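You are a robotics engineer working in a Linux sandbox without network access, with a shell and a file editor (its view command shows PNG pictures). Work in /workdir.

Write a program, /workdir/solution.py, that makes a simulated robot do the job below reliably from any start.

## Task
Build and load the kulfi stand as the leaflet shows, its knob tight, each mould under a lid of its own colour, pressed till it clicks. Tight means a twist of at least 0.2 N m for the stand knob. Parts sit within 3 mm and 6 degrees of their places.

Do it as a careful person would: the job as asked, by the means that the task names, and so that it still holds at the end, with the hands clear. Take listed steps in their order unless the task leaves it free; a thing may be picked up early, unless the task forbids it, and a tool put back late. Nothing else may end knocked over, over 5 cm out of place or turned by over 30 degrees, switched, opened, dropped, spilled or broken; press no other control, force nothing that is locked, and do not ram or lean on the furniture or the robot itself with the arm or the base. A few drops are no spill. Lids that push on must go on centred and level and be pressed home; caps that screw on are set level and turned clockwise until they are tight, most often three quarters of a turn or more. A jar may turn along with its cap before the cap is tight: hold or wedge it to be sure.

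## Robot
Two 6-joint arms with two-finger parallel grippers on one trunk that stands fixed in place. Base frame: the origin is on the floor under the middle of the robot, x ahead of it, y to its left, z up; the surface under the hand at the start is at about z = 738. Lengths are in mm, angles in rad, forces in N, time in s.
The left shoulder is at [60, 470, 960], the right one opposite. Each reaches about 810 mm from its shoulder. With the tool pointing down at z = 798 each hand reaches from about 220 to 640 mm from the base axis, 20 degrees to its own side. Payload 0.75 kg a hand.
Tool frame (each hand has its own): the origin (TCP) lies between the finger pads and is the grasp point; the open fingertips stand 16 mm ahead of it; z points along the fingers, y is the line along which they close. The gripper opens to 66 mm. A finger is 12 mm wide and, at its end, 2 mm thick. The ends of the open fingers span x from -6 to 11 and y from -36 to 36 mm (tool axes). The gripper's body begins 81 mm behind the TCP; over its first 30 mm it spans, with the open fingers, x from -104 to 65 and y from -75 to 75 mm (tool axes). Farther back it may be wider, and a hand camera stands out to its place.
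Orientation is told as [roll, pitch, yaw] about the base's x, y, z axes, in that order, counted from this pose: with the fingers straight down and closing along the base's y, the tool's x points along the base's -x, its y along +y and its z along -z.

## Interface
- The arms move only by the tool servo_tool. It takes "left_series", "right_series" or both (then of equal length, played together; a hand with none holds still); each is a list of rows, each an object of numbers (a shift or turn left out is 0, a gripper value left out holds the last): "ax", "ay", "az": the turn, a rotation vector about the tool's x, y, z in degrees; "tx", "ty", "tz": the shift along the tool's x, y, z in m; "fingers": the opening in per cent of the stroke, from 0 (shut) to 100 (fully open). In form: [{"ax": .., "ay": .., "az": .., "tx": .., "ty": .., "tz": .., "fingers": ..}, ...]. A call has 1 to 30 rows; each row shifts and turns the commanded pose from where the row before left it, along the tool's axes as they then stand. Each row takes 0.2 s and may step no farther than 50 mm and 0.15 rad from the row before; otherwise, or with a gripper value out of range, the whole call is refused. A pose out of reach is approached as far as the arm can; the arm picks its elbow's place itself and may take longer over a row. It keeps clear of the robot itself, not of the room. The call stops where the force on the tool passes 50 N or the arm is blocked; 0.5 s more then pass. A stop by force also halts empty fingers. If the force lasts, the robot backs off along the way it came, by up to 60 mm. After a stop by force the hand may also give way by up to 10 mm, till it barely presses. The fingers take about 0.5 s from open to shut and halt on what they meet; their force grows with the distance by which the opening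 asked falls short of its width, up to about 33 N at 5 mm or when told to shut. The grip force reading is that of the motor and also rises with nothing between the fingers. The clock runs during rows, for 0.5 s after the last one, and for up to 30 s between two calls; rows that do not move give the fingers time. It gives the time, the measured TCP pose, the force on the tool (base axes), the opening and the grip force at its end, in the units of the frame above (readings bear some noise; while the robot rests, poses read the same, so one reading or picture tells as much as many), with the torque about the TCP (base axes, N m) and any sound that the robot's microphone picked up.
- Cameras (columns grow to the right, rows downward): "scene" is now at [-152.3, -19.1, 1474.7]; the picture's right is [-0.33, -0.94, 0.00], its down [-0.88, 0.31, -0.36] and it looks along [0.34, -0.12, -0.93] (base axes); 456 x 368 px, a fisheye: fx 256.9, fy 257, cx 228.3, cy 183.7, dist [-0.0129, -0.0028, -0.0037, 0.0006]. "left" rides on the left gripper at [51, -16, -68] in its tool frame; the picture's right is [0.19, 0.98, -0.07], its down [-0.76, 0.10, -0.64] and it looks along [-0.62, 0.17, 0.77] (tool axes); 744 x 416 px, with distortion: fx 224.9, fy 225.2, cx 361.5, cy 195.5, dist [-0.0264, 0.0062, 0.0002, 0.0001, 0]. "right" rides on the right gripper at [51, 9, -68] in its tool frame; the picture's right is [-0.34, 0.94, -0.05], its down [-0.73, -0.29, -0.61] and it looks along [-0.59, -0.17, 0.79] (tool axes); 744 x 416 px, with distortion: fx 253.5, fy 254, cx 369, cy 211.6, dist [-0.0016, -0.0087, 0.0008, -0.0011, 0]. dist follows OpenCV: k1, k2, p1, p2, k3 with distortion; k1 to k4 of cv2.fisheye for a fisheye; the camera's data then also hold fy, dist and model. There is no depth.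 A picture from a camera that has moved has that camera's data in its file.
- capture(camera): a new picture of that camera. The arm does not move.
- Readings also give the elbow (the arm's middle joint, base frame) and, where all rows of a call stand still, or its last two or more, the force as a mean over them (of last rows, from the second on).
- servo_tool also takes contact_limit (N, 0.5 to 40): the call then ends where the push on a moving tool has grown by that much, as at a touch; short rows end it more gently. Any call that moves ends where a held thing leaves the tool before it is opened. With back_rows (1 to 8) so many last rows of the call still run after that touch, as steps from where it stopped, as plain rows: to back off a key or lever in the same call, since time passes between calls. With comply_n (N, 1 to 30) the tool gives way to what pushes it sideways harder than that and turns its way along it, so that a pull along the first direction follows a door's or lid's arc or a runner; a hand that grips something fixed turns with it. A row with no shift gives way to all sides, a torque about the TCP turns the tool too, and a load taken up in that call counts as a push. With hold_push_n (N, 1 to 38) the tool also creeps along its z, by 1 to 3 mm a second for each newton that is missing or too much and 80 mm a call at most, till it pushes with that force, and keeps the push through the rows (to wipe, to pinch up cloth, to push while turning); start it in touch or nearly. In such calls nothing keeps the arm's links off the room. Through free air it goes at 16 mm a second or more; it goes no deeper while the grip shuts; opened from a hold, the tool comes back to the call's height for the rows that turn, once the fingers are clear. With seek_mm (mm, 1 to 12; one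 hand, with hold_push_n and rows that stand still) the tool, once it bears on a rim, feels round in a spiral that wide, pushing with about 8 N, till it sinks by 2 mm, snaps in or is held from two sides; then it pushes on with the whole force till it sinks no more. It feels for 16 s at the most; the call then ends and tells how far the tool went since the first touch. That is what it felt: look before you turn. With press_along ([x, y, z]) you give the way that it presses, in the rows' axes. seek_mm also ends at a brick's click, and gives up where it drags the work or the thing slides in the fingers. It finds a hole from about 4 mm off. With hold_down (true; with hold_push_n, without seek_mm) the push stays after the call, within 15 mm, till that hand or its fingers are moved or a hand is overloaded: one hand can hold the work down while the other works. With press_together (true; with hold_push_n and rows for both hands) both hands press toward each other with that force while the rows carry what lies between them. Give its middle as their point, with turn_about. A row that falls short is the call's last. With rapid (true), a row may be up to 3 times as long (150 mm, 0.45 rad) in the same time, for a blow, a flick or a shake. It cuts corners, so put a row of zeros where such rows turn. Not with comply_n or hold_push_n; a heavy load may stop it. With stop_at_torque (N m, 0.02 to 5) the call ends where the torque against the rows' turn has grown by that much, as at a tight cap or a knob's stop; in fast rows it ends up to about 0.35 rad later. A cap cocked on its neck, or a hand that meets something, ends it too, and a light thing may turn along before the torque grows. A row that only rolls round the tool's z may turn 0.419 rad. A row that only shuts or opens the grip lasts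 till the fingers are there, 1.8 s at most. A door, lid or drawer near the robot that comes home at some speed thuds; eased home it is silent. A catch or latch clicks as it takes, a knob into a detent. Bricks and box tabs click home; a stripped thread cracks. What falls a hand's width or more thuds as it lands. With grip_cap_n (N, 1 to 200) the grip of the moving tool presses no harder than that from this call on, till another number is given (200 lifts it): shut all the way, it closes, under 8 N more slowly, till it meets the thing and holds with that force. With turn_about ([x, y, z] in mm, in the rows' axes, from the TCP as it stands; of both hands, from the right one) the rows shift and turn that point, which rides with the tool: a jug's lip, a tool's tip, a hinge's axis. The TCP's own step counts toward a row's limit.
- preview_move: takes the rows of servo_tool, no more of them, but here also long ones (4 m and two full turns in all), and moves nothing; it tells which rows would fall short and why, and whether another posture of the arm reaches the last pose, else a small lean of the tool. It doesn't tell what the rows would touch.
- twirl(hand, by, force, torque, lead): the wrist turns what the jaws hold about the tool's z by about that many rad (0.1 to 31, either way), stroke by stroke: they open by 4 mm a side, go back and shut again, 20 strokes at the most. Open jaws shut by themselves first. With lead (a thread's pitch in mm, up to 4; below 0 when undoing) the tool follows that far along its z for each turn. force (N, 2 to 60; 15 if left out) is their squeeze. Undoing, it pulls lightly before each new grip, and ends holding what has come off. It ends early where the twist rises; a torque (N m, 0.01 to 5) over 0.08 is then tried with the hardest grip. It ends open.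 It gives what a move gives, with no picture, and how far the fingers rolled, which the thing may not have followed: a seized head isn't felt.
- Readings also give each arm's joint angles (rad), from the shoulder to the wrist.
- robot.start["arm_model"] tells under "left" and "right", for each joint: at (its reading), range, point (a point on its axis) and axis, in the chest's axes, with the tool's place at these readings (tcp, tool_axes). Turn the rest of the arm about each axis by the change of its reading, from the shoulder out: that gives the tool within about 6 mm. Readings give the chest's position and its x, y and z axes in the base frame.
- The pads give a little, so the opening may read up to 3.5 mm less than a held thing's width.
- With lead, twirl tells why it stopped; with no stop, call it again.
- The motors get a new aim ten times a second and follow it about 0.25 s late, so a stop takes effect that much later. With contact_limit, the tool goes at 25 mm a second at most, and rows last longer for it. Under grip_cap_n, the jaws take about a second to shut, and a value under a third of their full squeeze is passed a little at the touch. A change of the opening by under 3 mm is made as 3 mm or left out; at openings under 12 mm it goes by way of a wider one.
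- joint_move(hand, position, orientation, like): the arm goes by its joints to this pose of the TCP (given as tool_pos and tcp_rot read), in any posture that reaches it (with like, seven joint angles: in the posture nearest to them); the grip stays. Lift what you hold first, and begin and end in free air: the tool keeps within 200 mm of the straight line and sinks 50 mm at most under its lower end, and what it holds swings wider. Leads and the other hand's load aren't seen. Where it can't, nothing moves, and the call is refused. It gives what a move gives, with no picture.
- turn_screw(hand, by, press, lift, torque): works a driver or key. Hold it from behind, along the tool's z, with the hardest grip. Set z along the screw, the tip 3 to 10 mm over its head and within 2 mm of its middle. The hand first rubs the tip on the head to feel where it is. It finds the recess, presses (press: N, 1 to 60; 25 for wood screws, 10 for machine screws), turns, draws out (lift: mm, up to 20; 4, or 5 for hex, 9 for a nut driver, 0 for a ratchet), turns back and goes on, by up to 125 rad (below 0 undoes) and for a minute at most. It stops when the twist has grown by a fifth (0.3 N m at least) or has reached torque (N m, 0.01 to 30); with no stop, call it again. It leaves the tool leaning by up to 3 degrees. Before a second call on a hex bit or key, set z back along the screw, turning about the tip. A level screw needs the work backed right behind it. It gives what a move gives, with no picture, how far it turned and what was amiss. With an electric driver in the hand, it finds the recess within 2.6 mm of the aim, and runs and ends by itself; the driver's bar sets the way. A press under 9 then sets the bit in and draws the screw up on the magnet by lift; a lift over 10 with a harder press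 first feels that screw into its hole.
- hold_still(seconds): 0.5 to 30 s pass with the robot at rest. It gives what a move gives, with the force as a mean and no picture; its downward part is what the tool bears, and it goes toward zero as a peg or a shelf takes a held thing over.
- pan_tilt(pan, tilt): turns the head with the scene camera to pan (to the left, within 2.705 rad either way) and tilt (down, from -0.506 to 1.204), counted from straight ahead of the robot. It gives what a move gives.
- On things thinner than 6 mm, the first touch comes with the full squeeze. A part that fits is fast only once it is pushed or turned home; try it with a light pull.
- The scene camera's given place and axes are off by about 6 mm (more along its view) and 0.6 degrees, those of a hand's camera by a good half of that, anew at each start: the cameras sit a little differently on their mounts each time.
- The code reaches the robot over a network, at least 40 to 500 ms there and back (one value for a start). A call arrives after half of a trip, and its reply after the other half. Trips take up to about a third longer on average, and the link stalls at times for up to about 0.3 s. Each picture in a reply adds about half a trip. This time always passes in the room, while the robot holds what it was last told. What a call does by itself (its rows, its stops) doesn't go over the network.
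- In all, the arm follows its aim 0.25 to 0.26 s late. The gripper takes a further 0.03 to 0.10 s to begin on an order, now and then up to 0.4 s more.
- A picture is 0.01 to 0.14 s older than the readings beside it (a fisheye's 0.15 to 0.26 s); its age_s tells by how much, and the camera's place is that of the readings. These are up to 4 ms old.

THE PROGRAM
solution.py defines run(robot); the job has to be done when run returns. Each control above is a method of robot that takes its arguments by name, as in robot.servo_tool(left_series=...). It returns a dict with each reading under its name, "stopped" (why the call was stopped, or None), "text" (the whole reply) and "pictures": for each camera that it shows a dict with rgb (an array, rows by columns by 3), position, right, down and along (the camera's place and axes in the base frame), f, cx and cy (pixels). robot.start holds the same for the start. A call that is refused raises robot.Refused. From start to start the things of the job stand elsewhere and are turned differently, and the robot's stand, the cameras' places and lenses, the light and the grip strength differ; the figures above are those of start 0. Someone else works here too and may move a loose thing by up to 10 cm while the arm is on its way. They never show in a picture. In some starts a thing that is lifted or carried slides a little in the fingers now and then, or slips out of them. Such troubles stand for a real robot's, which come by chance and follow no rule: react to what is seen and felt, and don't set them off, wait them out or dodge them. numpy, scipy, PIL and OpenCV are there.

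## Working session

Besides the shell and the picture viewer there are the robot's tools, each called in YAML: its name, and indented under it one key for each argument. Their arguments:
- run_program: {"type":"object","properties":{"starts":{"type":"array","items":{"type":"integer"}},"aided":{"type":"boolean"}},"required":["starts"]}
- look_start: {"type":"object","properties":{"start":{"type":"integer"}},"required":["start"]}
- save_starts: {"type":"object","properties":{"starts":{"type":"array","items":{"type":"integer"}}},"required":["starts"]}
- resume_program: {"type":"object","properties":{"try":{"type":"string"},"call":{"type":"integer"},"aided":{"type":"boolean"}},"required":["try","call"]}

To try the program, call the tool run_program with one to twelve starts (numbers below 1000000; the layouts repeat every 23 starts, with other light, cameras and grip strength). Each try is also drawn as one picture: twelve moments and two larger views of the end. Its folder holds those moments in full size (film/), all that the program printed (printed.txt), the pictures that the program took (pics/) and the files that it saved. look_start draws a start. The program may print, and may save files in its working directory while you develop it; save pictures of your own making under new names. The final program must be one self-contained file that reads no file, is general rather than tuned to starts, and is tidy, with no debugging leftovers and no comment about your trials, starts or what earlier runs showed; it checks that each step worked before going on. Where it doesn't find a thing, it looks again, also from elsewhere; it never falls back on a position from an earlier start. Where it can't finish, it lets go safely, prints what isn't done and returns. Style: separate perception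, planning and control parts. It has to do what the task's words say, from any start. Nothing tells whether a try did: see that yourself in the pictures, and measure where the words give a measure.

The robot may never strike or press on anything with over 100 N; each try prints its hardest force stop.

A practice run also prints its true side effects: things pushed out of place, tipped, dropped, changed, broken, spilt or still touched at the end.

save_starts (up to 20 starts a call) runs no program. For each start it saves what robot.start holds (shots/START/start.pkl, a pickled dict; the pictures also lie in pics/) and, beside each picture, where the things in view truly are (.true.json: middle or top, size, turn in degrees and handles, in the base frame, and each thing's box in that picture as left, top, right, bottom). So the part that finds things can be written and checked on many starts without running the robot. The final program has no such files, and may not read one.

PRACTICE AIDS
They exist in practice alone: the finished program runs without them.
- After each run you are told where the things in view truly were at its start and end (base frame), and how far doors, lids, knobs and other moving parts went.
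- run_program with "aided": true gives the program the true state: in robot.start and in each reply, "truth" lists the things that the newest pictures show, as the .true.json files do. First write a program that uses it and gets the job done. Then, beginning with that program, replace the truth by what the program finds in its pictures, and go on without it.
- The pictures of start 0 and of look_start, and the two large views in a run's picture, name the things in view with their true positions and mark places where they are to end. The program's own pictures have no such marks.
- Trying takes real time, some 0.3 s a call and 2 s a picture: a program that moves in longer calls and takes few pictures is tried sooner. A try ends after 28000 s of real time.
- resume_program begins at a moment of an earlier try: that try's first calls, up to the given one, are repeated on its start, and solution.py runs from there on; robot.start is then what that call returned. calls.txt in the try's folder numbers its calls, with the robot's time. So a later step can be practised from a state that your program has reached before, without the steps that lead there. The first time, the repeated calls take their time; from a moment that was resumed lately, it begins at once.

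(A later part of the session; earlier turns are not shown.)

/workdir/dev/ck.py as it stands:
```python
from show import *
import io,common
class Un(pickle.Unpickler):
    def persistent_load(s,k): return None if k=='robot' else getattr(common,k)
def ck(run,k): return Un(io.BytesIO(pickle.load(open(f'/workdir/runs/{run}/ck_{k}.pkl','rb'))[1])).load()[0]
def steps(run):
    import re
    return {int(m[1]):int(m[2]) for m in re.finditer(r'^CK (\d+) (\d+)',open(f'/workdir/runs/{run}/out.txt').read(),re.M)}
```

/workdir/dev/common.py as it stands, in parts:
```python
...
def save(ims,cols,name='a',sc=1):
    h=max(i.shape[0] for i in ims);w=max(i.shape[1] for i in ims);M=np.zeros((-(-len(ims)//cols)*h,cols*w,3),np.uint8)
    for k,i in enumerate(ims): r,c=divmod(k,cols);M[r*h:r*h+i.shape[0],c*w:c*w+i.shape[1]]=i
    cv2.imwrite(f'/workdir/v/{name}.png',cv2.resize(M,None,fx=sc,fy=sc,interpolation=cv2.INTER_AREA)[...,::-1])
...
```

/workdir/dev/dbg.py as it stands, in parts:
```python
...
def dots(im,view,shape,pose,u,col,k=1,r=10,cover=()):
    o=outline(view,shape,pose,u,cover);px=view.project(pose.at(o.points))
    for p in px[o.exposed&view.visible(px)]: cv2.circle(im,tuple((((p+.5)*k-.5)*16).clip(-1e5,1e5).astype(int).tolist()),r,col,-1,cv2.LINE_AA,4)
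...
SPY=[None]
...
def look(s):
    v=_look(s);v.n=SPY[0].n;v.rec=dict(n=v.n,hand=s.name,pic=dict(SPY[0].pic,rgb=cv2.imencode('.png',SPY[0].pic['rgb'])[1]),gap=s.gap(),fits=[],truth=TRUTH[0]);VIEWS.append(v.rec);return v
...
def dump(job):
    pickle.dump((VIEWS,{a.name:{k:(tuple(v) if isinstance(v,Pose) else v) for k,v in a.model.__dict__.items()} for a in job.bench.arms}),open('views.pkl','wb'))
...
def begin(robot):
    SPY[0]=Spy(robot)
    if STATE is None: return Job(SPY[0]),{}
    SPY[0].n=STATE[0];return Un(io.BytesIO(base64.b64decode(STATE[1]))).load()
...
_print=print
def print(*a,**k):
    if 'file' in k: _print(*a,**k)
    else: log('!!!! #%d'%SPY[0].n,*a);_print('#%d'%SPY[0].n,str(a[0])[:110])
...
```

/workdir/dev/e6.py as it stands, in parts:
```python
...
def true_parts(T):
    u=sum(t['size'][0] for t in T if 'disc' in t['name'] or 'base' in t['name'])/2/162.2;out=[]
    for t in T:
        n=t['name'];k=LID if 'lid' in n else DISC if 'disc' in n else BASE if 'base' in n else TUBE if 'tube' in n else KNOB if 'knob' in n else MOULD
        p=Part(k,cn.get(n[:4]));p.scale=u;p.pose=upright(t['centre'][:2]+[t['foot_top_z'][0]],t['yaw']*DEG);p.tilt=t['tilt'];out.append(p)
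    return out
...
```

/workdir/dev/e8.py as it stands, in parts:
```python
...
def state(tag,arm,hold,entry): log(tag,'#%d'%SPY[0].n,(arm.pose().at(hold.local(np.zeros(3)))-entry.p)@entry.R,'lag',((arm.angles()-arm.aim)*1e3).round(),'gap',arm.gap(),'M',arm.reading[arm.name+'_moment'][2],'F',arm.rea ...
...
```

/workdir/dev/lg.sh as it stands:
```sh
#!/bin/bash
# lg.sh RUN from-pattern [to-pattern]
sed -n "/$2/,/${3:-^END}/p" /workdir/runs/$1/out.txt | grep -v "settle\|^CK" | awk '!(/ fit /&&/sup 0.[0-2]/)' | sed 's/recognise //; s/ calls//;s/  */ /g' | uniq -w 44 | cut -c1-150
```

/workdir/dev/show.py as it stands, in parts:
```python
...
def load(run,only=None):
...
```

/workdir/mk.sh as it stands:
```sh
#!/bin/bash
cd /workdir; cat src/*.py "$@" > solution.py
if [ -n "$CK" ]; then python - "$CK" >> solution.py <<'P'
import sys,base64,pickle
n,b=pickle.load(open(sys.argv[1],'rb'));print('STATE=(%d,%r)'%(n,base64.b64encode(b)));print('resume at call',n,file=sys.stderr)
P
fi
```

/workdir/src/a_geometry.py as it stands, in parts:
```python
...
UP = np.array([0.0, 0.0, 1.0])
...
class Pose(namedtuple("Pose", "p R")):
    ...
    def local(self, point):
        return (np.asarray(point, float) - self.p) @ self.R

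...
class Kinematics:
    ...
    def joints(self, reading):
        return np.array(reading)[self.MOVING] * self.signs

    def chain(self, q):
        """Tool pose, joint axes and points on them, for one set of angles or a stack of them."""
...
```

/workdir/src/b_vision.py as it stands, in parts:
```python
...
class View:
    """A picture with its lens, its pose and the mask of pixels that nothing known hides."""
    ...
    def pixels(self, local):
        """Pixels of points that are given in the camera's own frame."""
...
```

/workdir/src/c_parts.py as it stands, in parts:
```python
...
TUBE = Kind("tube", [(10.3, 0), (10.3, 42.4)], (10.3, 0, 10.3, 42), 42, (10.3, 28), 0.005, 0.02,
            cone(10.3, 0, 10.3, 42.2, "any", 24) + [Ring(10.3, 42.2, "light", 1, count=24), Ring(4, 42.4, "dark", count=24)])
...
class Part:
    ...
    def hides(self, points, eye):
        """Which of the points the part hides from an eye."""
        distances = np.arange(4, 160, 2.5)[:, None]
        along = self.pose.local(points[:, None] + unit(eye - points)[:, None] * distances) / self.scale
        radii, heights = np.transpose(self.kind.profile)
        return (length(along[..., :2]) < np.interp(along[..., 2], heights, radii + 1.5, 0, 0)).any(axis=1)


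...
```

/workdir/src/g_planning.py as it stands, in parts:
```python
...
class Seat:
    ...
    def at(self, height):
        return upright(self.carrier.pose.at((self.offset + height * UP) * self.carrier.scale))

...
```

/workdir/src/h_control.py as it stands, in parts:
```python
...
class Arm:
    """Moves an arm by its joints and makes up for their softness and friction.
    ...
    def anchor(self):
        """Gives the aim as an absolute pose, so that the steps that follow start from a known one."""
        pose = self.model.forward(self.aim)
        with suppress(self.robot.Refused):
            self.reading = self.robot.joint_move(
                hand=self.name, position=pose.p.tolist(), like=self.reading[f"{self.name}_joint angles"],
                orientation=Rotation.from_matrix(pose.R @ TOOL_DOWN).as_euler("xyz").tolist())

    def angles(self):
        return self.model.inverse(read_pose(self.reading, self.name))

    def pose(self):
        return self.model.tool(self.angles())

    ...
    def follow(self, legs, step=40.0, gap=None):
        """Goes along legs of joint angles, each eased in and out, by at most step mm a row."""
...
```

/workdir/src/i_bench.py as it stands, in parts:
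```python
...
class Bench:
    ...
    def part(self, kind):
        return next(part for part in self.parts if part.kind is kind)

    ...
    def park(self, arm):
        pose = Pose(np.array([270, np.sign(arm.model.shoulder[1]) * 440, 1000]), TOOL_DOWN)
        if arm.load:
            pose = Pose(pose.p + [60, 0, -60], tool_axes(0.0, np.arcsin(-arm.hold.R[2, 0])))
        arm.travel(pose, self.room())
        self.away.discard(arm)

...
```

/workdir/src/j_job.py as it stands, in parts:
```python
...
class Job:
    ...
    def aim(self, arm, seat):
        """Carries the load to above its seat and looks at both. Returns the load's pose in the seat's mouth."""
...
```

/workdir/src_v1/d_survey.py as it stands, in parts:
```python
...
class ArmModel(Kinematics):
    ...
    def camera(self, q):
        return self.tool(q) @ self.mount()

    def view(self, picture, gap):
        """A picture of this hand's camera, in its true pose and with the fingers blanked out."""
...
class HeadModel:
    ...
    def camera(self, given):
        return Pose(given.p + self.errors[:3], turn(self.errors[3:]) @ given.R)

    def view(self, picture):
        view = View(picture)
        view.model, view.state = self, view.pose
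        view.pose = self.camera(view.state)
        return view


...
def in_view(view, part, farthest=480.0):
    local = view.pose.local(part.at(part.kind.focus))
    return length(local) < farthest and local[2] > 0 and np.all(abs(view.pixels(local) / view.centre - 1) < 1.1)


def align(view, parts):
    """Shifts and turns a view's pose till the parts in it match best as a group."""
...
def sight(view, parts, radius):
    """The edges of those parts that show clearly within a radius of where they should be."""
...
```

```bash
cd /workdir; dev/lg.sh 036_start122 '===== 1' '#170' | head -50; dev/lg.sh 036_start127 '===== 1' '#133' | head -40
```

```text
===== 1 tube t=107
 fit stand [63, 66] sup 0.98 seen 0.82 p [545.8 28. 736.8] d [ 0.4 -0.3 0.1] ax [-0. 0.]
 fit stand [69] sup 1.00 seen 0.74 p [545.9 27.9 736.5] d [ 0.1 -0.2 -0.3] ax [0. 0.1]
 fit stand [63, 66, 69] sup 0.99 seen 0.79 p [545.8 28.1 736.8] d [-0.1 0.2 0.3] ax [0. 0.1]
 take l 6 #75 [545.8 28.1 736.8] gap 8.2 M -0.02 Fz 9 lean 25 T ([547.0, 27.0, 783.0], 0, 739.0)
 drag l 5 #80 [317.1 27.6 735.3] gap 8.2 M 0.05 Fz 6 to [325. 25. 736.8]
 fit stand [87, 90] sup 0.93 seen 0.84 p [321.3 22.3 736.4] d [ 0.1 -0.7 -0.4] ax [-0. 0.1]
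 fit stand [87, 90] sup 0.94 seen 0.82 p [321.2 22.4 736.4] d [ 0.1 -0.7 -0.4] ax [-0.1 0.1]
 fit stand [87, 90] sup 0.91 seen 0.83 p [321.3 22.3 736.5] d [ 0.1 -0.7 -0.3] ax [-0. 0.1]
 fit tube [95, 98] sup 0.98 seen 1.00 p [ 614.6 -138.9 745.4] d [ 0.1 -0.2 -0.2] ax [-0.2 -0.2]
 fit tube [101] sup 0.95 seen 1.00 p [ 614.3 -139.2 746.5] d [-0.3 -0.2 1.1] ax [-0.6 -0.3]
 fit tube [95, 98, 101] sup 0.97 seen 1.00 p [ 614.8 -138.9 745.6] d [ 0.5 0.2 -0.9] ax [-0.4 -0.2]
 take r 4 #105 [ 614.8 -138.9 745.6] gap 21.4 M 0.04 Fz 4 lean 20 T ([615.0, -140.0, 771.0], 0, 747.0)
 fit find_hold tube [108] sup 0.80 seen 0.73 p [320.8 22.8 852.7] d [-0.5 -0.3 1. ] ax [-0.7 -1.1]
 fit stand [108] sup 1.00 seen 0.31 p [321. 22.5 736.4] d [-0.3 0.2 -0. ] ax [0. 0.]
 peck #111 [316.3 24.1 826.6] gap 21.4 M 0.06 Fz 6
 peck #117 [320.2 21.8 821.1] gap 21.3 M 0.01 Fz 4
 enter r 9 #117 [320.2 21.8 821.1] gap 21.3 M 0.01 Fz 4 to [321. 22.6 826.1]
 lower r 7 #124 [320.4 22.8 747.5] gap 21.2 M -0.08 Fz 14 to [320.2 21.8 747.1]
 fit stand [129] sup 0.98 seen 0.48 p [321.2 22.6 736.4] d [0.2 0.1 0. ] ax [-0. 0.]
 fit tube [129] sup 0.96 seen 0.63 p [320.6 22.9 747.3] d [-0.6 -0.7 0.7] ax [-0. 0.2]
 done ([322.0, 23.0, 773.0], 0, 749.0) ([322.0, 23.0, 783.0], 0, 739.0)
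===== 2 disc t=289
 fit disc [132, 135] sup 1.00 seen 0.68 p [ 610.3 -299.3 746.2] d [-0.1 -0.3 0.3] ax [-0. -0.]
 fit disc [138] sup 0.99 seen 0.61 p [ 610.3 -299.6 745.9] d [ 1. -0.2 -0.3] ax [-0.1 -0.1]
 fit disc [132, 135, 138] sup 0.98 seen 0.66 p [ 610.3 -299.4 746.3] d [-0. 1.1 0.4] ax [-0. -0.1]
 take r 4 #142 [ 610.3 -299.4 746.3] gap 25.0 M -0.00 Fz 4 lean 0 T ([611.0, -301.0, 757.0], 0, 747.0)
 fit find_hold disc [145] sup 0.84 seen 0.40 p [479.8 -71.1 841.6] d [ 0.2 -0.1 -0.5] ax [0.7 0.1]
 fit stand [145] sup 1.00 seen 0.02 p [322.8 21.7 736.4] d [-3.4 1.6 -0. ] ax [-0. 0.]
 fit stand [145] sup 0.33 seen 0.02 p [416.9 15.6 736.4] d [ 3.2 -4.5 0. ] ax [0. 0.]
 fit find_hold disc [148] sup 0.85 seen 0.40 p [481. -71.6 846.3] d [-0. 0. -0.] ax [0.3 0.5]
 fit stand [148] sup 1.00 seen 0.02 p [321.9 22.4 736.4] d [ 0.7 -0.2 0. ] ax [-0. 0.]
 fit find_hold disc [151] sup 0.85 seen 0.40 p [479.9 -72.2 847. ] d [-0. 0. -0.] ax [0.1 0.5]
!!!! #151 Fitting the disc: its seat does not show clearly.
 fit stand [156, 159] sup 0.94 seen 0.72 p [321.3 22.1 736.6] d [ 0.1 -0.5 0.1] ax [-0. 0.1]
 fit stand [156, 159] sup 0.93 seen 0.74 p [321.4 22.2 736.6] d [ 0.2 -0.4 0.2] ax [0.1 0.2]
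 fit find_hold disc [164] sup 0.83 seen 0.39 p [482.5 -72.4 845.7] d [-0. -0. 0.] ax [-0.2 0.3]
 fit stand [164] sup 1.00 seen 0.02 p [322.9 21.5 736.6] d [-3.4 1.9 -0. ] ax [0. 0.]
 fit find_hold disc [167] sup 0.81 seen 0.40 p [481.4 -72.2 845.4] d [ 0.1 -0.1 -0. ] ax [0.3 0.3]
 fit stand [167] sup 1.00 seen 0.02 p [324.2 20.6 736.6] d [-4.6 1. -0. ] ax [0. 0.]
 fit find_hold disc [170] sup 0.85 seen 0.40 p [481.4 -72.3 846.1] d [-0. 0. 0.] ax [0.1 0.5]
!!!! #170 Fitting the disc: its seat does not show clearly.
===== 1 tube t=105
 fit stand [63, 66] sup 0.94 seen 0.81 p [488.7 103.1 741.8] d [ 0.3 -0.1 -0.7] ax [-0. 0.]
 fit stand [63, 66] sup 0.98 seen 0.80 p [488.7 103.1 741.8] d [ 0.3 -0.1 -0.7] ax [0. 0.]
 fit stand [69] sup 0.97 seen 0.71 p [488.7 103.5 741.6] d [-0. 0.4 -0.2] ax [0. 0.]
 fit stand [63, 66, 69] sup 0.95 seen 0.76 p [488.7 103.6 742.3] d [-0. 0.1 0.8] ax [0.1 0.2]
 take l 4 #73 [488.7 103.6 742.3] gap 8.3 M -0.01 Fz 8 lean 0 T ([480.0, 103.0, 793.0], 0, 748.0)
 #76 servo_tool: stopped in row 6 (left hand): the arm was blocked; the commanded pose is now the measured one
 drag l 3 #76 [355.3 38.2 742.3] gap 8.3 M -0.03 Fz 1 to [325. 25. 741.8]
!!!! #80 Fitting the tube: stopped in row 6 (left hand): the arm was blocked; the commanded pose is now the measured one.
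 fit stand [83, 86] sup 0.95 seen 0.80 p [353.5 36.2 741.8] d [ 0.4 -0.9 -0.6] ax [-0. -0.]
 fit stand [83, 86] sup 0.96 seen 0.80 p [353.5 36.2 741.8] d [ 0.4 -0.9 -0.6] ax [-0. -0.]
 fit stand [83, 86] sup 0.93 seen 0.81 p [353.5 36.2 741.8] d [ 0.4 -0.9 -0.5] ax [-0. 0.]
 fit stand [89, 92] sup 0.95 seen 0.81 p [353.4 36.3 741.6] d [-0.1 0. -0.2] ax [-0.1 -0.1]
 fit stand [89, 92] sup 0.92 seen 0.82 p [353.4 36.3 741.5] d [-0.1 0. -0.2] ax [-0.1 -0.1]
 fit stand [95] sup 0.99 seen 0.70 p [353.4 36.5 741.6] d [0. 0.3 0. ] ax [0. 0.]
 fit stand [89, 92, 95] sup 0.95 seen 0.77 p [353.4 36.3 741.5] d [-0. -0.2 -0.1] ax [-0.1 -0.1]
 take l 5 #100 [353.4 36.3 741.5] gap 8.3 M 0.06 Fz 7 lean 0 T ([345.0, 36.0, 793.0], 0, 748.0)
 #103 servo_tool: stopped in row 7 (left hand): the arm was blocked; the commanded pose is now the measured one
 drag l 3 #103 [352.9 39.1 741.5] gap 8.5 M -0.03 Fz 2 to [325. 25. 741.6]
!!!! #107 Fitting the tube: stopped in row 7 (left hand): the arm was blocked; the commanded pose is now the measured one.
 fit stand [110, 113] sup 0.90 seen 0.82 p [351.1 37.8 741.6] d [ 0.4 -0.1 0. ] ax [-0.1 -0.1]
 fit stand [110, 113] sup 0.90 seen 0.80 p [351.1 37.8 741.5] d [ 0.4 -0.1 -0. ] ax [-0.1 -0. ]
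 fit stand [116, 119] sup 0.93 seen 0.80 p [351.1 37.8 741.9] d [-0. -0.1 0.3] ax [0.1 0. ]
 fit stand [122] sup 0.99 seen 0.71 p [351.1 38.3 741.5] d [ 1. -0.5 -0.4] ax [-0. 0.]
 fit stand [116, 119, 122] sup 0.90 seen 0.77 p [351.2 38.1 741.9] d [ 0.1 -0.2 0.5] ax [0.1 0.1]
 take l 4 #126 [351.2 38.1 741.9] gap 8.3 M 0.05 Fz 10 lean 0 T ([343.0, 38.0, 793.0], 0, 748.0)
 #129 servo_tool: stopped in row 7 (left hand): the arm was blocked; the commanded pose is now the measured one
 drag l 3 #129 [352.9 39.1 741.7] gap 8.5 M -0.08 Fz 3 to [325. 25. 741.9]
!!!! #133 Fitting the tube: stopped in row 7 (left hand): the arm was blocked; the commanded pose is now the measured one.
```

```bash
cd /workdir; grep "^CK\|^====" runs/036_start140/out.txt | paste - - | cut -c1-70;  grep -v "settle\|peck" runs/036_start140/out.txt | awk '/^=====/{b=""} {b=b"\n"$0} /#508/{print b; exit}' | head -32 | cut -c1-150
```

```text
CK 1 58 t=87	===== 1 tube t=97
CK 2 123 t=196	===== 2 disc t=250
CK 3 158 t=263	===== 3 knob t=324
CK 4 277 t=560	===== 4 yellow mould t=576
CK 5 307 t=614	===== 5 pink mould t=640
CK 6 334 t=662	===== 6 green mould t=693
CK 7 362 t=711	===== 7 yellow mould t=748
CK 8 394 t=768	===== 8 pink mould t=812
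CK 9 422 t=830	===== 9 green mould t=867
CK 10 827 t=1701	===== 10 yellow lid t=1800
CK 11 866 t=1774	===== 11 pink lid t=1872
CK 12 906 t=1855	===== 12 green lid t=1944
CK 13 949 t=1952	===== 13 yellow lid t=2027
CK 14 989 t=2030	===== 14 pink lid t=2103
CK 15 1080 t=2269	===== 15 green lid t=2306

===== 9 green mould t=867
  fit recognise green mould [425, 428] sup 0.54 seen 1.00 p [661.2 327.  741.8] d [-0.2  1.6  0.7] ax [ 0.3 -0.9]
  fit recognise green mould [425, 428] sup 0.21 seen 0.32 p [596.2 234.2 742.3] d [-5.1 -1.2  1.1] ax [ 0.4 -0.2]
  fit recognise green mould [425, 428] sup 0.00 seen 0.02 p [636.3 215.5 741.1] d [0. 0. 0.] ax [ 0.4 -0.2]
  fit recognise green mould [425, 428] sup 0.58 seen 1.00 p [661.1 327.6 741.5] d [-2.8  4.7  3.5] ax [ 0.4 -1.5]
  fit recognise green mould [425, 428] sup 0.22 seen 0.29 p [595.6 232.7 738.7] d [-5.8  2.2  0.7] ax [ 0.2 -1.6]
  fit recognise green mould [425, 428] sup 0.10 seen 0.78 p [562.7 341.1 737.2] d [ -6.2 -16.9  -0.8] ax [3.4 9.5]
  fit recognise green mould [425, 428] sup 0.17 seen 1.00 p [673.8 361.4 760.2] d [-10.   -1.5  12.3] ax [  2.9 -57.2]
  fit recognise green mould [425, 428] sup 0.13 seen 1.00 p [668.6 276.  729.7] d [  7.3  -4.5 -18.3] ax [18.4 51.2]
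  fit recognise green mould [425, 428] sup 0.19 seen 1.00 p [709.2 391.  736.4] d [  2.8   3.  -11.6] ax [-23.6 -49.6]
  fit recognise green mould [425, 428] sup 0.20 seen 1.00 p [680.8 353.9 751.5] d [ 2.  -1.6  3.5] ax [  2.2 -56.8]
  fit recognise green mould [431, 434] sup 0.93 seen 1.00 p [667.5 328.1 740.7] d [-1.3 -1.8  2.8] ax [0.6 0.1]
  fit recognise green mould [431, 434] sup 0.21 seen 0.57 p [726.1 291.9 743.1] d [-2.7 -1.1  5.2] ax [ 0.5 -0.3]
  fit recognise green mould [431, 434] sup 0.54 seen 0.36 p [524.4 327.9 694.8] d [  5.6  15.  -43.2] ax [-0.6 -2. ]
  fit recognise green mould [437, 440] sup 0.54 seen 1.00 p [661.4 327.6 742. ] d [-0.2  1.5  1.2] ax [ 0.4 -1.1]
  fit recognise green mould [437, 440] sup 0.21 seen 0.32 p [595.  233.7 742.1] d [-2.5 -1.9  1.4] ax [0.6 0.1]
  fit recognise green mould [437, 440] sup 0.11 seen 0.19 p [643.  218.3 740.1] d [ 5.5  2.7 -0.6] ax [0.6 0.1]
  fit recognise green mould [437, 440] sup 0.59 seen 1.00 p [660.9 328.7 741.7] d [-4.1  5.6  3.7] ax [ 0.8 -1.9]
  fit recognise green mould [437, 440] sup 0.23 seen 0.29 p [600.2 231.  738.5] d [-2.3  0.3  0.6] ax [-1.1 -0.7]
  fit recognise green mould [437, 440] sup 0.14 seen 0.14 p [644.6 214.8 737.3] d [ 2.1  1.7 -0.6] ax [0.2 0.1]
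  fit recognise green mould [437, 440] sup 0.12 seen 1.00 p [678.4 352.1 755.5] d [-1.7 -1.1  7.6] ax [  3.6 -57.2]
  fit recognise green mould [437, 440] sup 0.15 seen 1.00 p [681.9 355.3 748.8] d [-3.1 -2.8  0.9] ax [ -2. -56.]
  fit recognise green mould [437, 440] sup 0.11 seen 1.00 p [667.2 282.5 738.4] d [ 4.7 -0.7 -9.6] ax [20.1 52.3]
  fit recognise green mould [437, 440] sup 0.23 seen 0.36 p [592.6 274.3 754.1] d [5.  6.1 6.2] ax [-41.4  39.6]
  fit recognise green mould [443, 446] sup 0.97 seen 1.00 p [667.7 328.1 740.5] d [-4.8 -1.9  2.5] ax [0.8 0.1]
  fit recognise green mould [443, 446] sup 0.18 seen 1.00 p [706.9 336.5 740.1] d [-8.1 -1.   2.2] ax [0.8 0.5]
  fit recognise green mould [443, 446] sup 0.32 seen 0.50 p [699.8 219.2 736.4] d [-2.7  1.7 -1.5] ax [ 0.6 -0.2]
  fit recognise green mould [449, 452] sup 0.55 seen 1.00 p [661.5 327.2 742. ] d [-0.3  1.   1.5] ax [ 0.5 -0.8]
  fit recognise green mould [449, 452] sup 0.21 seen 0.31 p [595.8 233.9 741.8] d [-6.9 -1.7  1.4] ax [0.8 0.1]
  fit recognise green mould [449, 452] sup 0.00 seen 0.01 p [635.2 213.1 740.5] d [0. 0. 0.] ax [0.8 0.1]
  fit recognise green mould [449, 452] sup 0.57 seen 1.00 p [661.3 327.9 741.5] d [-4.   4.7  3.6] ax [ 0.7 -1.4]
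```

```bash
cd /workdir/dev; sed -n '/def true_parts/,/^def run/p' e6.py; cat > t21.py <<'E'
from ck import *
run=sys.argv[1];R,_=pickle.load(open(f'/workdir/runs/{run}/views.pkl','rb'));_,M=load(run,[-1]);J=ck(run,1);u=J.bench.stand.scale;out=[]
for r in R:
    r['pic']['rgb']=cv2.imdecode(r['pic']['rgb'],1)
    if r['gap']<60: continue
    v=M[r['hand']].view(r['pic'],r['gap']);P=true_parts([t for t in r['truth'] if 'board' not in t['name'] and t['tilt']<2])
    for p in P: p.scale=u
    P=[p for p in P if in_view(v,p) and p.kind is not TUBE and not any(q.hides(p.at(p.kind.focus)[None]+5*UP,v.pose.p)[0] for q in P if q is not p)]
    if not P: continue
    g=v.pose;align(v,P);S=list(sight(v,P,8))
    if S: out.append((r['n'],r['hand'],v.state,{k:x for k,x in r['pic'].items() if k!='rgb'},[(str(s.part),s.part.pose.at(s.points*u),s.normals,s.pixels) for s in S]))
    r['pic']['rgb']=None
pickle.dump(out,open(f'/tmp/s_{run}.pkl','wb'));print(len(out),[ (h,(m.errors[:6]*1e3).round(),m.errors[6:9].round(1)) for h,m in M.items()])
E
(python t21.py 036_start140 & python t21.py 034_start117; wait) 2>&1 | cut -c1-300
```

```text
def true_parts(T):
    u=sum(t['size'][0] for t in T if 'disc' in t['name'] or 'base' in t['name'])/2/162.2;out=[]
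    for t in T:
        n=t['name'];k=LID if 'lid' in n else DISC if 'disc' in n else BASE if 'base' in n else TUBE if 'tube' in n else KNOB if 'knob' in n else MOULD
        p=Part(k,cn.get(n[:4]));p.scale=u;p.pose=upright(t['centre'][:2]+[t['foot_top_z'][0]],t['yaw']*DEG);p.tilt=t['tilt'];out.append(p)
    return out
def run(robot):
79 [('left', array([ 11.,   1.,  -9., -58., -43., -14.]), array([-7.7,  3.3,  3. ])), ('right', array([-9., -1.,  2., -2., 18., -4.]), array([1. , 1.6, 3.9]))]
158 [('left', array([ 10.,   2., -10., -56., -44., -16.]), array([-6.2,  2.4,  0.5])), ('right', array([-10.,  -2.,   4.,  -0.,  17.,  -8.]), array([ 3.2, -0.1,  1.6]))]
```

```bash
cd /workdir/dev; cat > t22.py <<'E'
from show import *
from scipy.optimize import least_squares
run=sys.argv[1];_,M=load(run,[-1]);D=pickle.load(open(f'/tmp/s_{run}.pkl','rb'));h=sys.argv[2];m=M[h];O=[]
for n,hand,q,pic,S in D:
    if hand!=h: continue
    v=View(dict(pic,rgb=np.zeros((8,8,3))));O.append((n,q,v,*(np.concatenate([s[k][::2] for s in S]) for k in (1,2,3)),len(S),v.pose))
O=[o for i,o in enumerate(O) if all(abs(o[1]-p[1]).max()>.05 for p in O[:i])]
def grav(q):
    P,ax,pt=m.chain(q);ms=[(0.8,(pt[1]+pt[2])/2),(0.32,pt[2]*.65+pt[3]*.35),(.41,pt[2]*.15+pt[3]*.85),(.12,P.at([0,0,-160])),(.6,P.at([0,0,-95]))];first=[0,0,1,2,3,4]
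    return np.array([sum(np.cross(c-pt[j],[0,0,-9.81e-3*w])@ax[j] for w,c in ms[first[j]:]) for j in range(6)])
G=[grav(o[1]) for o in O]
EX={'none':(0,lambda x,q,g:0),'gain':(6,lambda x,q,g:x*(q-[0,.4,1.3,0,1.2,0])),'sag':(4,lambda x,q,g:np.r_[0,x,0]*g/[1,3,2,.3,.3,1]),'play':(2,lambda x,q,g:np.r_[0,0,0,x,0]*np.tanh(g/.03))}
e0=m.errors.copy()
def res(x,f):
    m.errors=x[:15];return [np.sum((px-v.pixels(m.camera(q+f(x[15:],q,g)).local(P)))*N,1) for (n,q,v,P,N,px,k,_),g in zip(O,G)]
Rs={}
for name,(k,f) in EX.items():
    d=np.r_[m.DOUBTS,[.03]*k];r=least_squares(lambda x:np.r_[np.concatenate(res(x*d,f)),x],np.r_[e0,[0]*k]/d,loss='soft_l1');r=least_squares(lambda x:np.r_[np.concatenate(res(x*d,f)),x],r.x,loss='cauchy')
    x=r.x*d;Rs[name]=res(x,f);print(name,round(r.cost),(x[:6]*1e3).round(),x[6:12].round(1),(x[12:]*1e3).round())
if len(sys.argv)>3:
  for i,o in enumerate(O): print(o[0],o[1].round(2),o[6],*['%.1f'%np.median(abs(R[i])) for R in Rs.values()],G[i][3:5])
E
python t22.py 036_start140 left v
```

```text
none 1588 [ 18.   1.  -9. -56. -43. -18.] [-11.6   2.1  -1.2   0.1   0.1  -0.4] [ 7. -0. -0.]
gain 1582 [ 19.  -2.  -8. -56. -42. -18.] [-11.3   1.9  -2.1   0.1   0.1  -0.4] [ 7. -0. -0.  1.  2.  0.  0. -1. -0.]
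sag 1584 [ 18.  -0.  -8. -56. -43. -18.] [-11.6   2.1  -0.9   0.1   0.1   0. ] [ 7. -0. -0.  0. -0.  0.  1.]
play 1578 [ 18.   1.  -8. -56. -43. -18.] [-11.6   2.1  -0.7   0.1   0.2  -0. ] [ 7. -1. -0.  1.  0.]
63 [-0.62  1.08  0.52 -0.17  1.46  1.06] 3 2.0 2.0 2.0 2.0 [0.11 0.05]
66 [-0.88  0.88  0.9   0.29  1.27 -1.03] 8 0.4 0.4 0.4 0.3 [-0.18  0.05]
69 [-0.72  0.84  1.   -0.09  1.03  0.46] 2 0.3 0.3 0.3 0.3 [0.05 0.18]
83 [-0.87  0.55  1.51 -0.22  1.02  1.22] 1 0.3 0.4 0.4 0.4 [0.11 0.04]
86 [-1.19  0.46  1.66  0.34  0.94 -1.16] 4 0.4 0.4 0.4 0.4 [-0.15  0.03]
274 [-0.82  0.48  1.53 -0.22  1.09  1.25] 1 0.5 0.4 0.5 0.5 [0.11 0.02]
277 [-1.23  0.38  1.68  0.34  1.01 -1.19] 4 0.4 0.4 0.4 0.4 [-0.16  0.03]
280 [-0.09  0.61  1.08 -0.17  1.37  1.09] 10 0.4 0.4 0.4 0.4 [0.11 0.05]
283 [-0.38  0.5   1.26  0.28  1.29 -1.04] 5 0.4 0.4 0.4 0.4 [-0.17  0.05]
286 [-0.26  0.76  0.99  0.06  1.37  0.03] 4 0.6 0.6 0.6 0.5 [-0.04  0.02]
307 [-0.95  0.63  1.22  0.06  1.23 -0.01] 7 0.5 0.4 0.4 0.4 [-0.04  0.04]
310 [-0.21  0.96  0.46 -0.17  1.63  1.01] 6 6.9 6.8 6.9 6.8 [0.11 0.06]
313 [-0.47  0.93  0.46  0.28  1.64 -0.95] 5 3.3 3.4 3.3 3.4 [-0.18  0.07]
316 [-0.35  0.72  1.13  0.02  0.9   0.09] 4 0.6 0.6 0.5 0.6 [-0.01  0.25]
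334 [-1.02  0.55  1.41  0.03  0.77  0.04] 2 0.8 0.9 0.8 0.9 [-0.01  0.26]
337 [-0.35  0.81  0.73 -0.17  1.52  1.05] 6 0.4 0.4 0.4 0.4 [0.11 0.06]
340 [-0.62  0.66  0.99  0.28  1.4  -1.01] 9 0.4 0.4 0.4 0.4 [-0.18  0.06]
343 [-0.5   0.73  1.06  0.04  1.14  0.07] 4 0.6 0.6 0.6 0.6 [-0.03  0.13]
362 [-1.18  0.59  1.3   0.21  1.   -0.44] 5 0.5 0.5 0.5 0.5 [-0.11  0.16]
365 [-0.22  0.68  0.96 -0.17  1.43  1.08] 7 0.4 0.4 0.4 0.4 [0.11 0.05]
368 [-0.51  0.56  1.17  0.28  1.32 -1.03] 6 0.4 0.4 0.4 0.4 [-0.18  0.05]
371 [-0.38  0.71  1.08  0.05  1.23  0.04] 2 0.5 0.5 0.5 0.5 [-0.03  0.08]
394 [-1.23  0.52  1.41  0.22  1.12 -0.62] 7 0.3 0.3 0.3 0.3 [-0.12  0.05]
397 [-0.33  0.97  0.46 -0.16  1.62  1.01] 3 5.6 5.5 5.5 5.5 [0.11 0.06]
400 [-0.57  0.94  0.48  0.27  1.62 -0.94] 4 2.6 2.6 2.5 2.6 [-0.17  0.07]
403 [-0.48  0.73  1.13  0.09  0.8  -0.07] 2 1.0 0.8 0.8 1.1 [-0.04  0.3 ]
422 [-0.95  0.26  1.93 -0.55  0.68  1.2 ] 5 0.5 0.5 0.5 0.5 [0.18 0.11]
425 [-0.1   0.95  0.47 -0.16  1.64  1.01] 4 5.4 5.3 5.4 5.4 [0.11 0.06]
428 [-0.36  0.82  0.7   0.27  1.52 -0.98] 1 0.9 0.9 0.9 1.0 [-0.18  0.06]
431 [-0.21  0.58  1.13  0.05  1.31  0.05] 1 0.3 0.3 0.3 0.3 [-0.03  0.08]
434 [-0.36  0.67  0.98  0.19  1.43 -0.82] 2 0.5 0.4 0.5 0.4 [-0.12  0.04]
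443 [-0.34  0.34  1.52  0.05  1.15  0.05] 4 0.4 0.4 0.4 0.4 [-0.03  0.08]
446 [-0.52  0.41  1.42  0.19  1.25 -0.86] 6 0.4 0.5 0.4 0.4 [-0.12  0.04]
455 [-0.31  0.07  1.44  0.2   1.59 -1.  ] 3 0.4 0.3 0.4 0.4 [-0.13  0.03]
464 [-0.64  0.74  0.84  0.05  1.43  0.05] 2 0.7 0.7 0.7 0.6 [-0.03  0.09]
467 [-0.79  0.9   0.56  0.18  1.62 -0.78] 6 0.4 0.4 0.4 0.4 [-0.12  0.04]
470 [-0.55 -0.34  2.34  0.04  1.01  0.1 ] 9 0.4 0.4 0.4 0.4 [-0.02  0.09]
473 [-0.88 -0.26  2.27  0.22  1.07 -1.01] 5 0.4 0.4 0.4 0.5 [-0.11  0.03]
476 [-0.74 -0.59  2.08  0.23  1.72 -1.43] 2 0.4 0.3 0.3 0.4 [-0.15 -0.04]
479 [-0.93  0.14  1.81  0.04  1.06  0.08] 10 0.5 0.5 0.5 0.5 [-0.02  0.08]
482 [-1.13  0.21  1.72  0.2   1.15 -0.89] 8 0.4 0.4 0.4 0.4 [-0.11  0.04]
513 [-0.79  0.41  1.51 -0.21  1.17  1.27] 3 0.5 0.5 0.5 0.6 [0.12 0.03]
516 [-1.29  0.32  1.66  0.32  1.1  -1.2 ] 7 0.4 0.4 0.4 0.4 [-0.17  0.03]
807 [-0.25  0.74  1.05  0.07  1.06  0.01] 1 0.7 0.6 0.6 0.8 [-0.04  0.19]
827 [-1.08  0.33  1.78  0.42  0.81 -0.82] 7 0.3 0.3 0.4 0.3 [-0.17  0.12]
830 [-0.4   0.42  1.71 -0.23  0.95  1.25] 4 0.3 0.3 0.3 0.3 [0.11 0.03]
833 [-0.75  0.34  1.84  0.35  0.89 -1.19] 6 0.4 0.4 0.3 0.4 [-0.15  0.02]
836 [-0.61  0.6   1.5   0.07  1.1  -0.07] 5 0.5 0.5 0.5 0.5 [-0.03 -0.04]
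866 [-0.94  0.68  1.05  0.04  1.44 -0.  ] 5 0.4 0.4 0.4 0.4 [-0.03 -0.02]
869 [-0.25  0.35  1.83 -0.25  0.91  1.29] 5 0.3 0.3 0.3 0.3 [0.11 0.03]
872 [-0.63  0.27  1.96  0.37  0.85 -1.23] 5 0.4 0.4 0.4 0.4 [-0.14  0.02]
875 [-0.47  0.45  1.78  0.07  0.87  0.06] 5 0.3 0.3 0.3 0.3 [-0.03  0.02]
906 [-1.02  0.8   0.83  0.04  1.46  0.05] 4 0.7 0.7 0.7 0.7 [-0.02  0.03]
909 [-0.09  0.26  1.98 -0.27  0.86  1.33] 4 0.3 0.3 0.3 0.3 [0.1  0.02]
912 [-0.51  0.18  2.1   0.38  0.81 -1.27] 4 0.3 0.3 0.3 0.3 [-0.14  0.01]
915 [-0.32  0.43  1.83  0.06  0.94 -0.04] 3 0.4 0.4 0.4 0.4 [-0.02 -0.03]
949 [-1.12  0.83  0.78  0.03  1.56 -0.06] 6 0.8 0.9 0.9 0.9 [-0.02 -0.02]
952 [-0.38  0.63  1.34 -0.2   1.1   1.18] 2 0.4 0.4 0.4 0.4 [0.11 0.04]
955 [-0.68  0.54  1.5   0.32  1.02 -1.12] 3 0.3 0.3 0.3 0.3 [-0.16  0.04]
958 [-0.55  0.87  1.02  0.07  1.34 -0.01] 3 0.6 0.5 0.5 0.5 [-0.04 -0.05]
989 [-1.17  0.59  1.21  0.04  1.38  0.03] 6 1.0 1.0 1.0 1.0 [-0.02 -0.03]
992 [-0.23  0.55  1.48 -0.21  1.04  1.2 ] 2 0.5 0.5 0.5 0.4 [0.11 0.04]
995 [-0.55  0.47  1.63  0.33  0.97 -1.15] 2 0.5 0.5 0.5 0.5 [-0.16  0.03]
998 [-0.42  0.74  1.24  0.07  1.21 -0.  ] 2 0.6 0.6 0.6 0.7 [-0.04 -0.04]
1080 [-1.09  0.44  1.47  0.04  1.28 -0.02] 7 0.6 0.6 0.6 0.6 [-0.02 -0.03]
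1083 [-0.1   0.47  1.64 -0.23  0.98  1.24] 1 0.5 0.5 0.5 0.5 [0.11 0.03]
1086 [-0.44  0.38  1.77  0.35  0.92 -1.19] 1 0.5 0.5 0.5 0.6 [-0.15  0.02]
1089 [-0.29  0.67  1.38  0.05  1.18  0.01] 1 0.9 0.8 0.8 0.9 [-0.03 -0.06]
1119 [-0.97  0.46  1.4   0.04  1.32 -0.02] 6 0.9 0.9 0.9 0.8 [-0.03 -0.03]
```

```bash
cd /workdir; cat > dev/e40.py <<'E'
def run(robot):
    job,X=begin(robot);b=job.bench;a=b.left
    for x in b.arms: b.park(x)
    for q in ([-0.35,0.81,0.73,-0.17,1.52,1.05],[-0.21,0.93,0.53,-0.17,1.6,1.01],[-0.21,0.96,0.47,-0.17,1.63,1.01]):
        a.follow([np.array([q])]);_print('rows ',a.angles().round(3),a.model.joints(a.reading['left_joint angles']),a.reading['left_joint angles'][2])
        v=a.look();_print('view ',v.state.round(3),v.rec['pic']['age_s'])
        a.anchor();_print('anchr',a.angles().round(3),a.model.joints(a.reading['left_joint angles']),a.reading['time'])
        v=a.look();_print('view ',v.state.round(3))
        a.reading=robot.hold_still(seconds=2);_print('still',a.angles().round(3),a.model.joints(a.reading['left_joint angles']))
        v=a.look();_print('view ',v.state.round(3))
    dump(job)
np.set_printoptions(precision=3)
E
./mk.sh dev/dbg.py dev/e40.py; sed -n '306,314p' runs/036_start140/calls.txt | cut -c1-200
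```

```text
306 639.7 s servo_tool
307 639.8 s capture
308 644.5 s servo_tool
309 645.3 s joint_move
310 645.3 s capture
311 650.9 s servo_tool
312 651.7 s joint_move
313 651.8 s capture
314 656.0 s servo_tool
```

run_program:
  starts: [140]
  aided: true

```text
start 140: the program ran to its end; ended at 30 s after 24 calls; force stops 0; side effects: none; picture: runs/037_start140/film.png
truly, at the start (base frame, mm): kulfi stand base middle [514.0, 40.0, 774.0], turned 157.0 degrees; spacer tube middle [446.0, -331.0, 762.0], turned 9.0 degrees; mould holder disc middle [599.0, -227.0, 749.0], turned 105.0 degrees; pistachio kulfi mould middle [664.0, 332.0, 788.0], turned 126.0 degrees; rose kulfi mould middle [650.0, 185.0, 788.0], turned -170.0 degrees; mango kulfi mould middle [588.0, 265.0, 788.0], turned 143.0 degrees; pistachio kulfi mould middle [581.0, 192.0, 788.0], turned 154.0 degrees; rose kulfi mould middle [657.0, 259.0, 788.0], turned 178.0 degrees; mango kulfi mould middle [595.0, 339.0, 788.0], turned 14.0 degrees; stand knob middle [472.0, -234.0, 753.0], turned -162.0 degrees; green mould lid middle [440.0, 350.0, 751.0], turned -4.0 degrees; pink mould lid middle [529.0, 275.0, 751.0], turned 102.0 degrees; yellow mould lid middle [519.0, 198.0, 751.0], turned -79.0 degrees; green mould lid middle [518.0, 340.0, 751.0], turned -111.0 degrees; pink mould lid middle [452.0, 281.0, 751.0], turned 154.0 degrees; yellow mould lid middle [445.0, 212.0, 751.0], turned -89.0 degrees
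truly, at the end (base frame, mm): kulfi stand base middle [514.0, 40.0, 774.0], turned 157.0 degrees; spacer tube middle [446.0, -331.0, 762.0], turned 9.0 degrees; mould holder disc middle [599.0, -227.0, 749.0], turned 105.0 degrees; pistachio kulfi mould middle [664.0, 332.0, 788.0], turned 126.0 degrees; rose kulfi mould middle [650.0, 185.0, 788.0], turned -170.0 degrees; mango kulfi mould middle [588.0, 265.0, 788.0], turned 143.0 degrees; pistachio kulfi mould middle [581.0, 192.0, 788.0], turned 154.0 degrees; rose kulfi mould middle [657.0, 259.0, 788.0], turned 178.0 degrees; mango kulfi mould middle [595.0, 339.0, 788.0], turned 14.0 degrees; stand knob middle [472.0, -234.0, 753.0], turned -162.0 degrees; green mould lid middle [440.0, 350.0, 751.0], turned -4.0 degrees; pink mould lid middle [529.0, 275.0, 751.0], turned 102.0 degrees; yellow mould lid middle [519.0, 198.0, 751.0], turned -79.0 degrees; green mould lid middle [518.0, 340.0, 751.0], turned -111.0 degrees; pink mould lid middle [452.0, 281.0, 751.0], turned 154.0 degrees; yellow mould lid middle [445.0, 212.0, 751.0], turned -89.0 degrees
rows  [-0.348  0.805  0.739 -0.171  1.52   1.048] [-0.347  0.806  0.737 -0.171  1.522  1.049] 0.0
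view  [-0.348  0.808  0.733 -0.171  1.523  1.048] 0.02
anchr [-0.349  0.812  0.729 -0.171  1.524  1.05 ] [-0.349  0.812  0.728 -0.171  1.524  1.051] 17.3
view  [-0.349  0.812  0.727 -0.171  1.524  1.049]
still [-0.349  0.812  0.729 -0.171  1.524  1.05 ] [-0.349  0.812  0.728 -0.171  1.524  1.051]
view  [-0.349  0.813  0.727 -0.171  1.524  1.048]
rows  [-0.213  0.93   0.53  -0.167  1.599  1.008] [-0.213  0.93   0.529 -0.168  1.602  1.009] 0.0
view  [-0.213  0.932  0.526 -0.168  1.603  1.007] 0.022
anchr [-0.212  0.932  0.527 -0.167  1.601  1.008] [-0.213  0.93   0.529 -0.168  1.6    1.009] 22.8
view  [-0.212  0.932  0.526 -0.168  1.602  1.007]
still [-0.212  0.932  0.527 -0.167  1.601  1.008] [-0.213  0.93   0.529 -0.168  1.6    1.009]
view  [-0.212  0.932  0.526 -0.168  1.602  1.007]
rows  [-0.21   0.943  0.506 -0.169  1.609  1.007] [-0.209  0.946  0.501 -0.169  1.613  1.009] 0.0
view  [-0.21   0.945  0.502 -0.169  1.613  1.007] 0.031
anchr [-0.21   0.943  0.506 -0.169  1.609  1.007] [-0.209  0.946  0.501 -0.169  1.613  1.009] 27.7
view  [-0.21   0.945  0.502 -0.169  1.613  1.007]
still [-0.21   0.943  0.506 -0.169  1.609  1.007] [-0.209  0.946  0.501 -0.169  1.613  1.009]
view  [-0.21   0.945  0.502 -0.169  1.612  1.007]
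```

```bash
cd /workdir; cat > dev/e41.py <<'E'
_send=Arm.send;_anchor=Arm.anchor
def tell(s,w): _print(SPY[0].n,w,s.aim.round(3)[1:3],s.angles().round(3)[1:5],s.model.joints(s.reading[s.name+'_joint angles'])[1:5],s.reading['time'])
def send(s,aims,*a,**k):
    _send(s,aims,*a,**k);tell(s,'send')
def anchor(s):
    _anchor(s);tell(s,'anch')
    if SPY[0].n>313: raise SystemExit
Arm.send=send;Arm.anchor=anchor
_run=run
def run(robot):
    np.set_printoptions(precision=3)
    with suppress(SystemExit): _run(robot)
E
CK=runs/036_start140/ck_5.pkl ./mk.sh dev/dbg.py dev/e41.py
```

```text
resume at call 307
```

resume_program:
  try: "036_start140"
  call: 307
  aided: true

```text
start 140: the program ran to its end; ended at 657 s after 8 calls; force stops 0; side effects: none; picture: runs/038_start140/film.png
truly, at the start (base frame, mm): kulfi stand base middle [514.0, 40.0, 774.0], turned 157.0 degrees; spacer tube middle [446.0, -331.0, 762.0], turned 9.0 degrees; mould holder disc middle [599.0, -227.0, 749.0], turned 105.0 degrees; pistachio kulfi mould middle [664.0, 332.0, 788.0], turned 126.0 degrees; rose kulfi mould middle [650.0, 185.0, 788.0], turned -170.0 degrees; mango kulfi mould middle [588.0, 265.0, 788.0], turned 143.0 degrees; pistachio kulfi mould middle [581.0, 192.0, 788.0], turned 154.0 degrees; rose kulfi mould middle [657.0, 259.0, 788.0], turned 178.0 degrees; mango kulfi mould middle [595.0, 339.0, 788.0], turned 14.0 degrees; stand knob middle [472.0, -234.0, 753.0], turned -162.0 degrees; green mould lid middle [440.0, 350.0, 751.0], turned -4.0 degrees; pink mould lid middle [529.0, 275.0, 751.0], turned 102.0 degrees; yellow mould lid middle [519.0, 198.0, 751.0], turned -79.0 degrees; green mould lid middle [518.0, 340.0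, 751.0], turned -111.0 degrees; pink mould lid middle [452.0, 281.0, 751.0], turned 154.0 degrees; yellow mould lid middle [445.0, 212.0, 751.0], turned -89.0 degrees
truly, at the end (base frame, mm): kulfi stand base middle [311.0, 24.0, 774.0], turned 173.0 degrees; mould holder disc middle [311.0, 25.0, 795.0], turned 139.0 degrees; pistachio kulfi mould middle [664.0, 332.0, 788.0], turned 126.0 degrees; rose kulfi mould middle [650.0, 185.0, 788.0], turned -170.0 degrees; mango kulfi mould middle [588.0, 266.0, 788.0], turned 143.0 degrees; pistachio kulfi mould middle [581.0, 192.0, 788.0], turned 154.0 degrees; rose kulfi mould middle [657.0, 259.0, 788.0], turned 178.0 degrees; mango kulfi mould middle [370.0, 44.0, 790.0], turned -23.0 degrees; stand knob middle [311.0, 24.0, 817.0], turned 52.0 degrees; green mould lid middle [440.0, 350.0, 751.0], turned -4.0 degrees; pink mould lid middle [529.0, 275.0, 751.0], turned 102.0 degrees; yellow mould lid middle [519.0, 198.0, 751.0], turned -79.0 degrees; green mould lid middle [518.0, 340.0, 751.0], turned -111.0 degrees; pink mould lid middle [452.0, 281.0, 751.0], turned 154.0 degrees; yellow mould lid middle [445.0, 212.0, 751.0], turned -89.0 degrees; mould board middle [564.0, 268.0, 751.0], turned -95.0 degrees
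308 send [0.949 0.458] [ 0.961  0.46  -0.161  1.632] [ 0.965  0.452 -0.161  1.637] 644.4
309 anch [0.949 0.458] [ 0.961  0.46  -0.162  1.632] [ 0.965  0.452 -0.161  1.635] 645.2
311 send [0.887 0.458] [0.934 0.467 0.27  1.633] [0.935 0.466 0.269 1.634] 650.9
312 anch [0.887 0.458] [0.934 0.467 0.27  1.633] [0.935 0.466 0.269 1.634] 651.7
314 send [0.666 1.128] [0.716 1.126 0.003 0.911] [0.717 1.126 0.002 0.913] 656.0
315 anch [0.666 1.128] [0.716 1.126 0.003 0.911] [0.717 1.126 0.002 0.913] 656.7
```

```bash
cd /workdir/dev; cat > t23.py <<'E'
from ck import *
V,M=load('036_start140',[310,337,425,63]);m=M['left'];ims=[]
m.errors=np.r_[np.array([18,1,-9,-56,-43,-18])/1e3,-11.6,2.1,-1.2,.1,.1,-.4,.007,0,0]
for n,v in V.items():
    v.pose=m.camera(v.state);im=v.rgb.astype(np.uint8);print(n,v.rec['pic']['age_s'])
    for p in true_parts([t for t in v.rec['truth'] if 'board' not in t['name']]): p.scale=1.044;dots(im,v,p.edges,p.pose,p.scale,(0,255,255),1,12)
    ims.append(im)
save(ims,2)
E
python t23.py
```

```text
63 0.044
310 0.021
337 0.032
425 0.036
```

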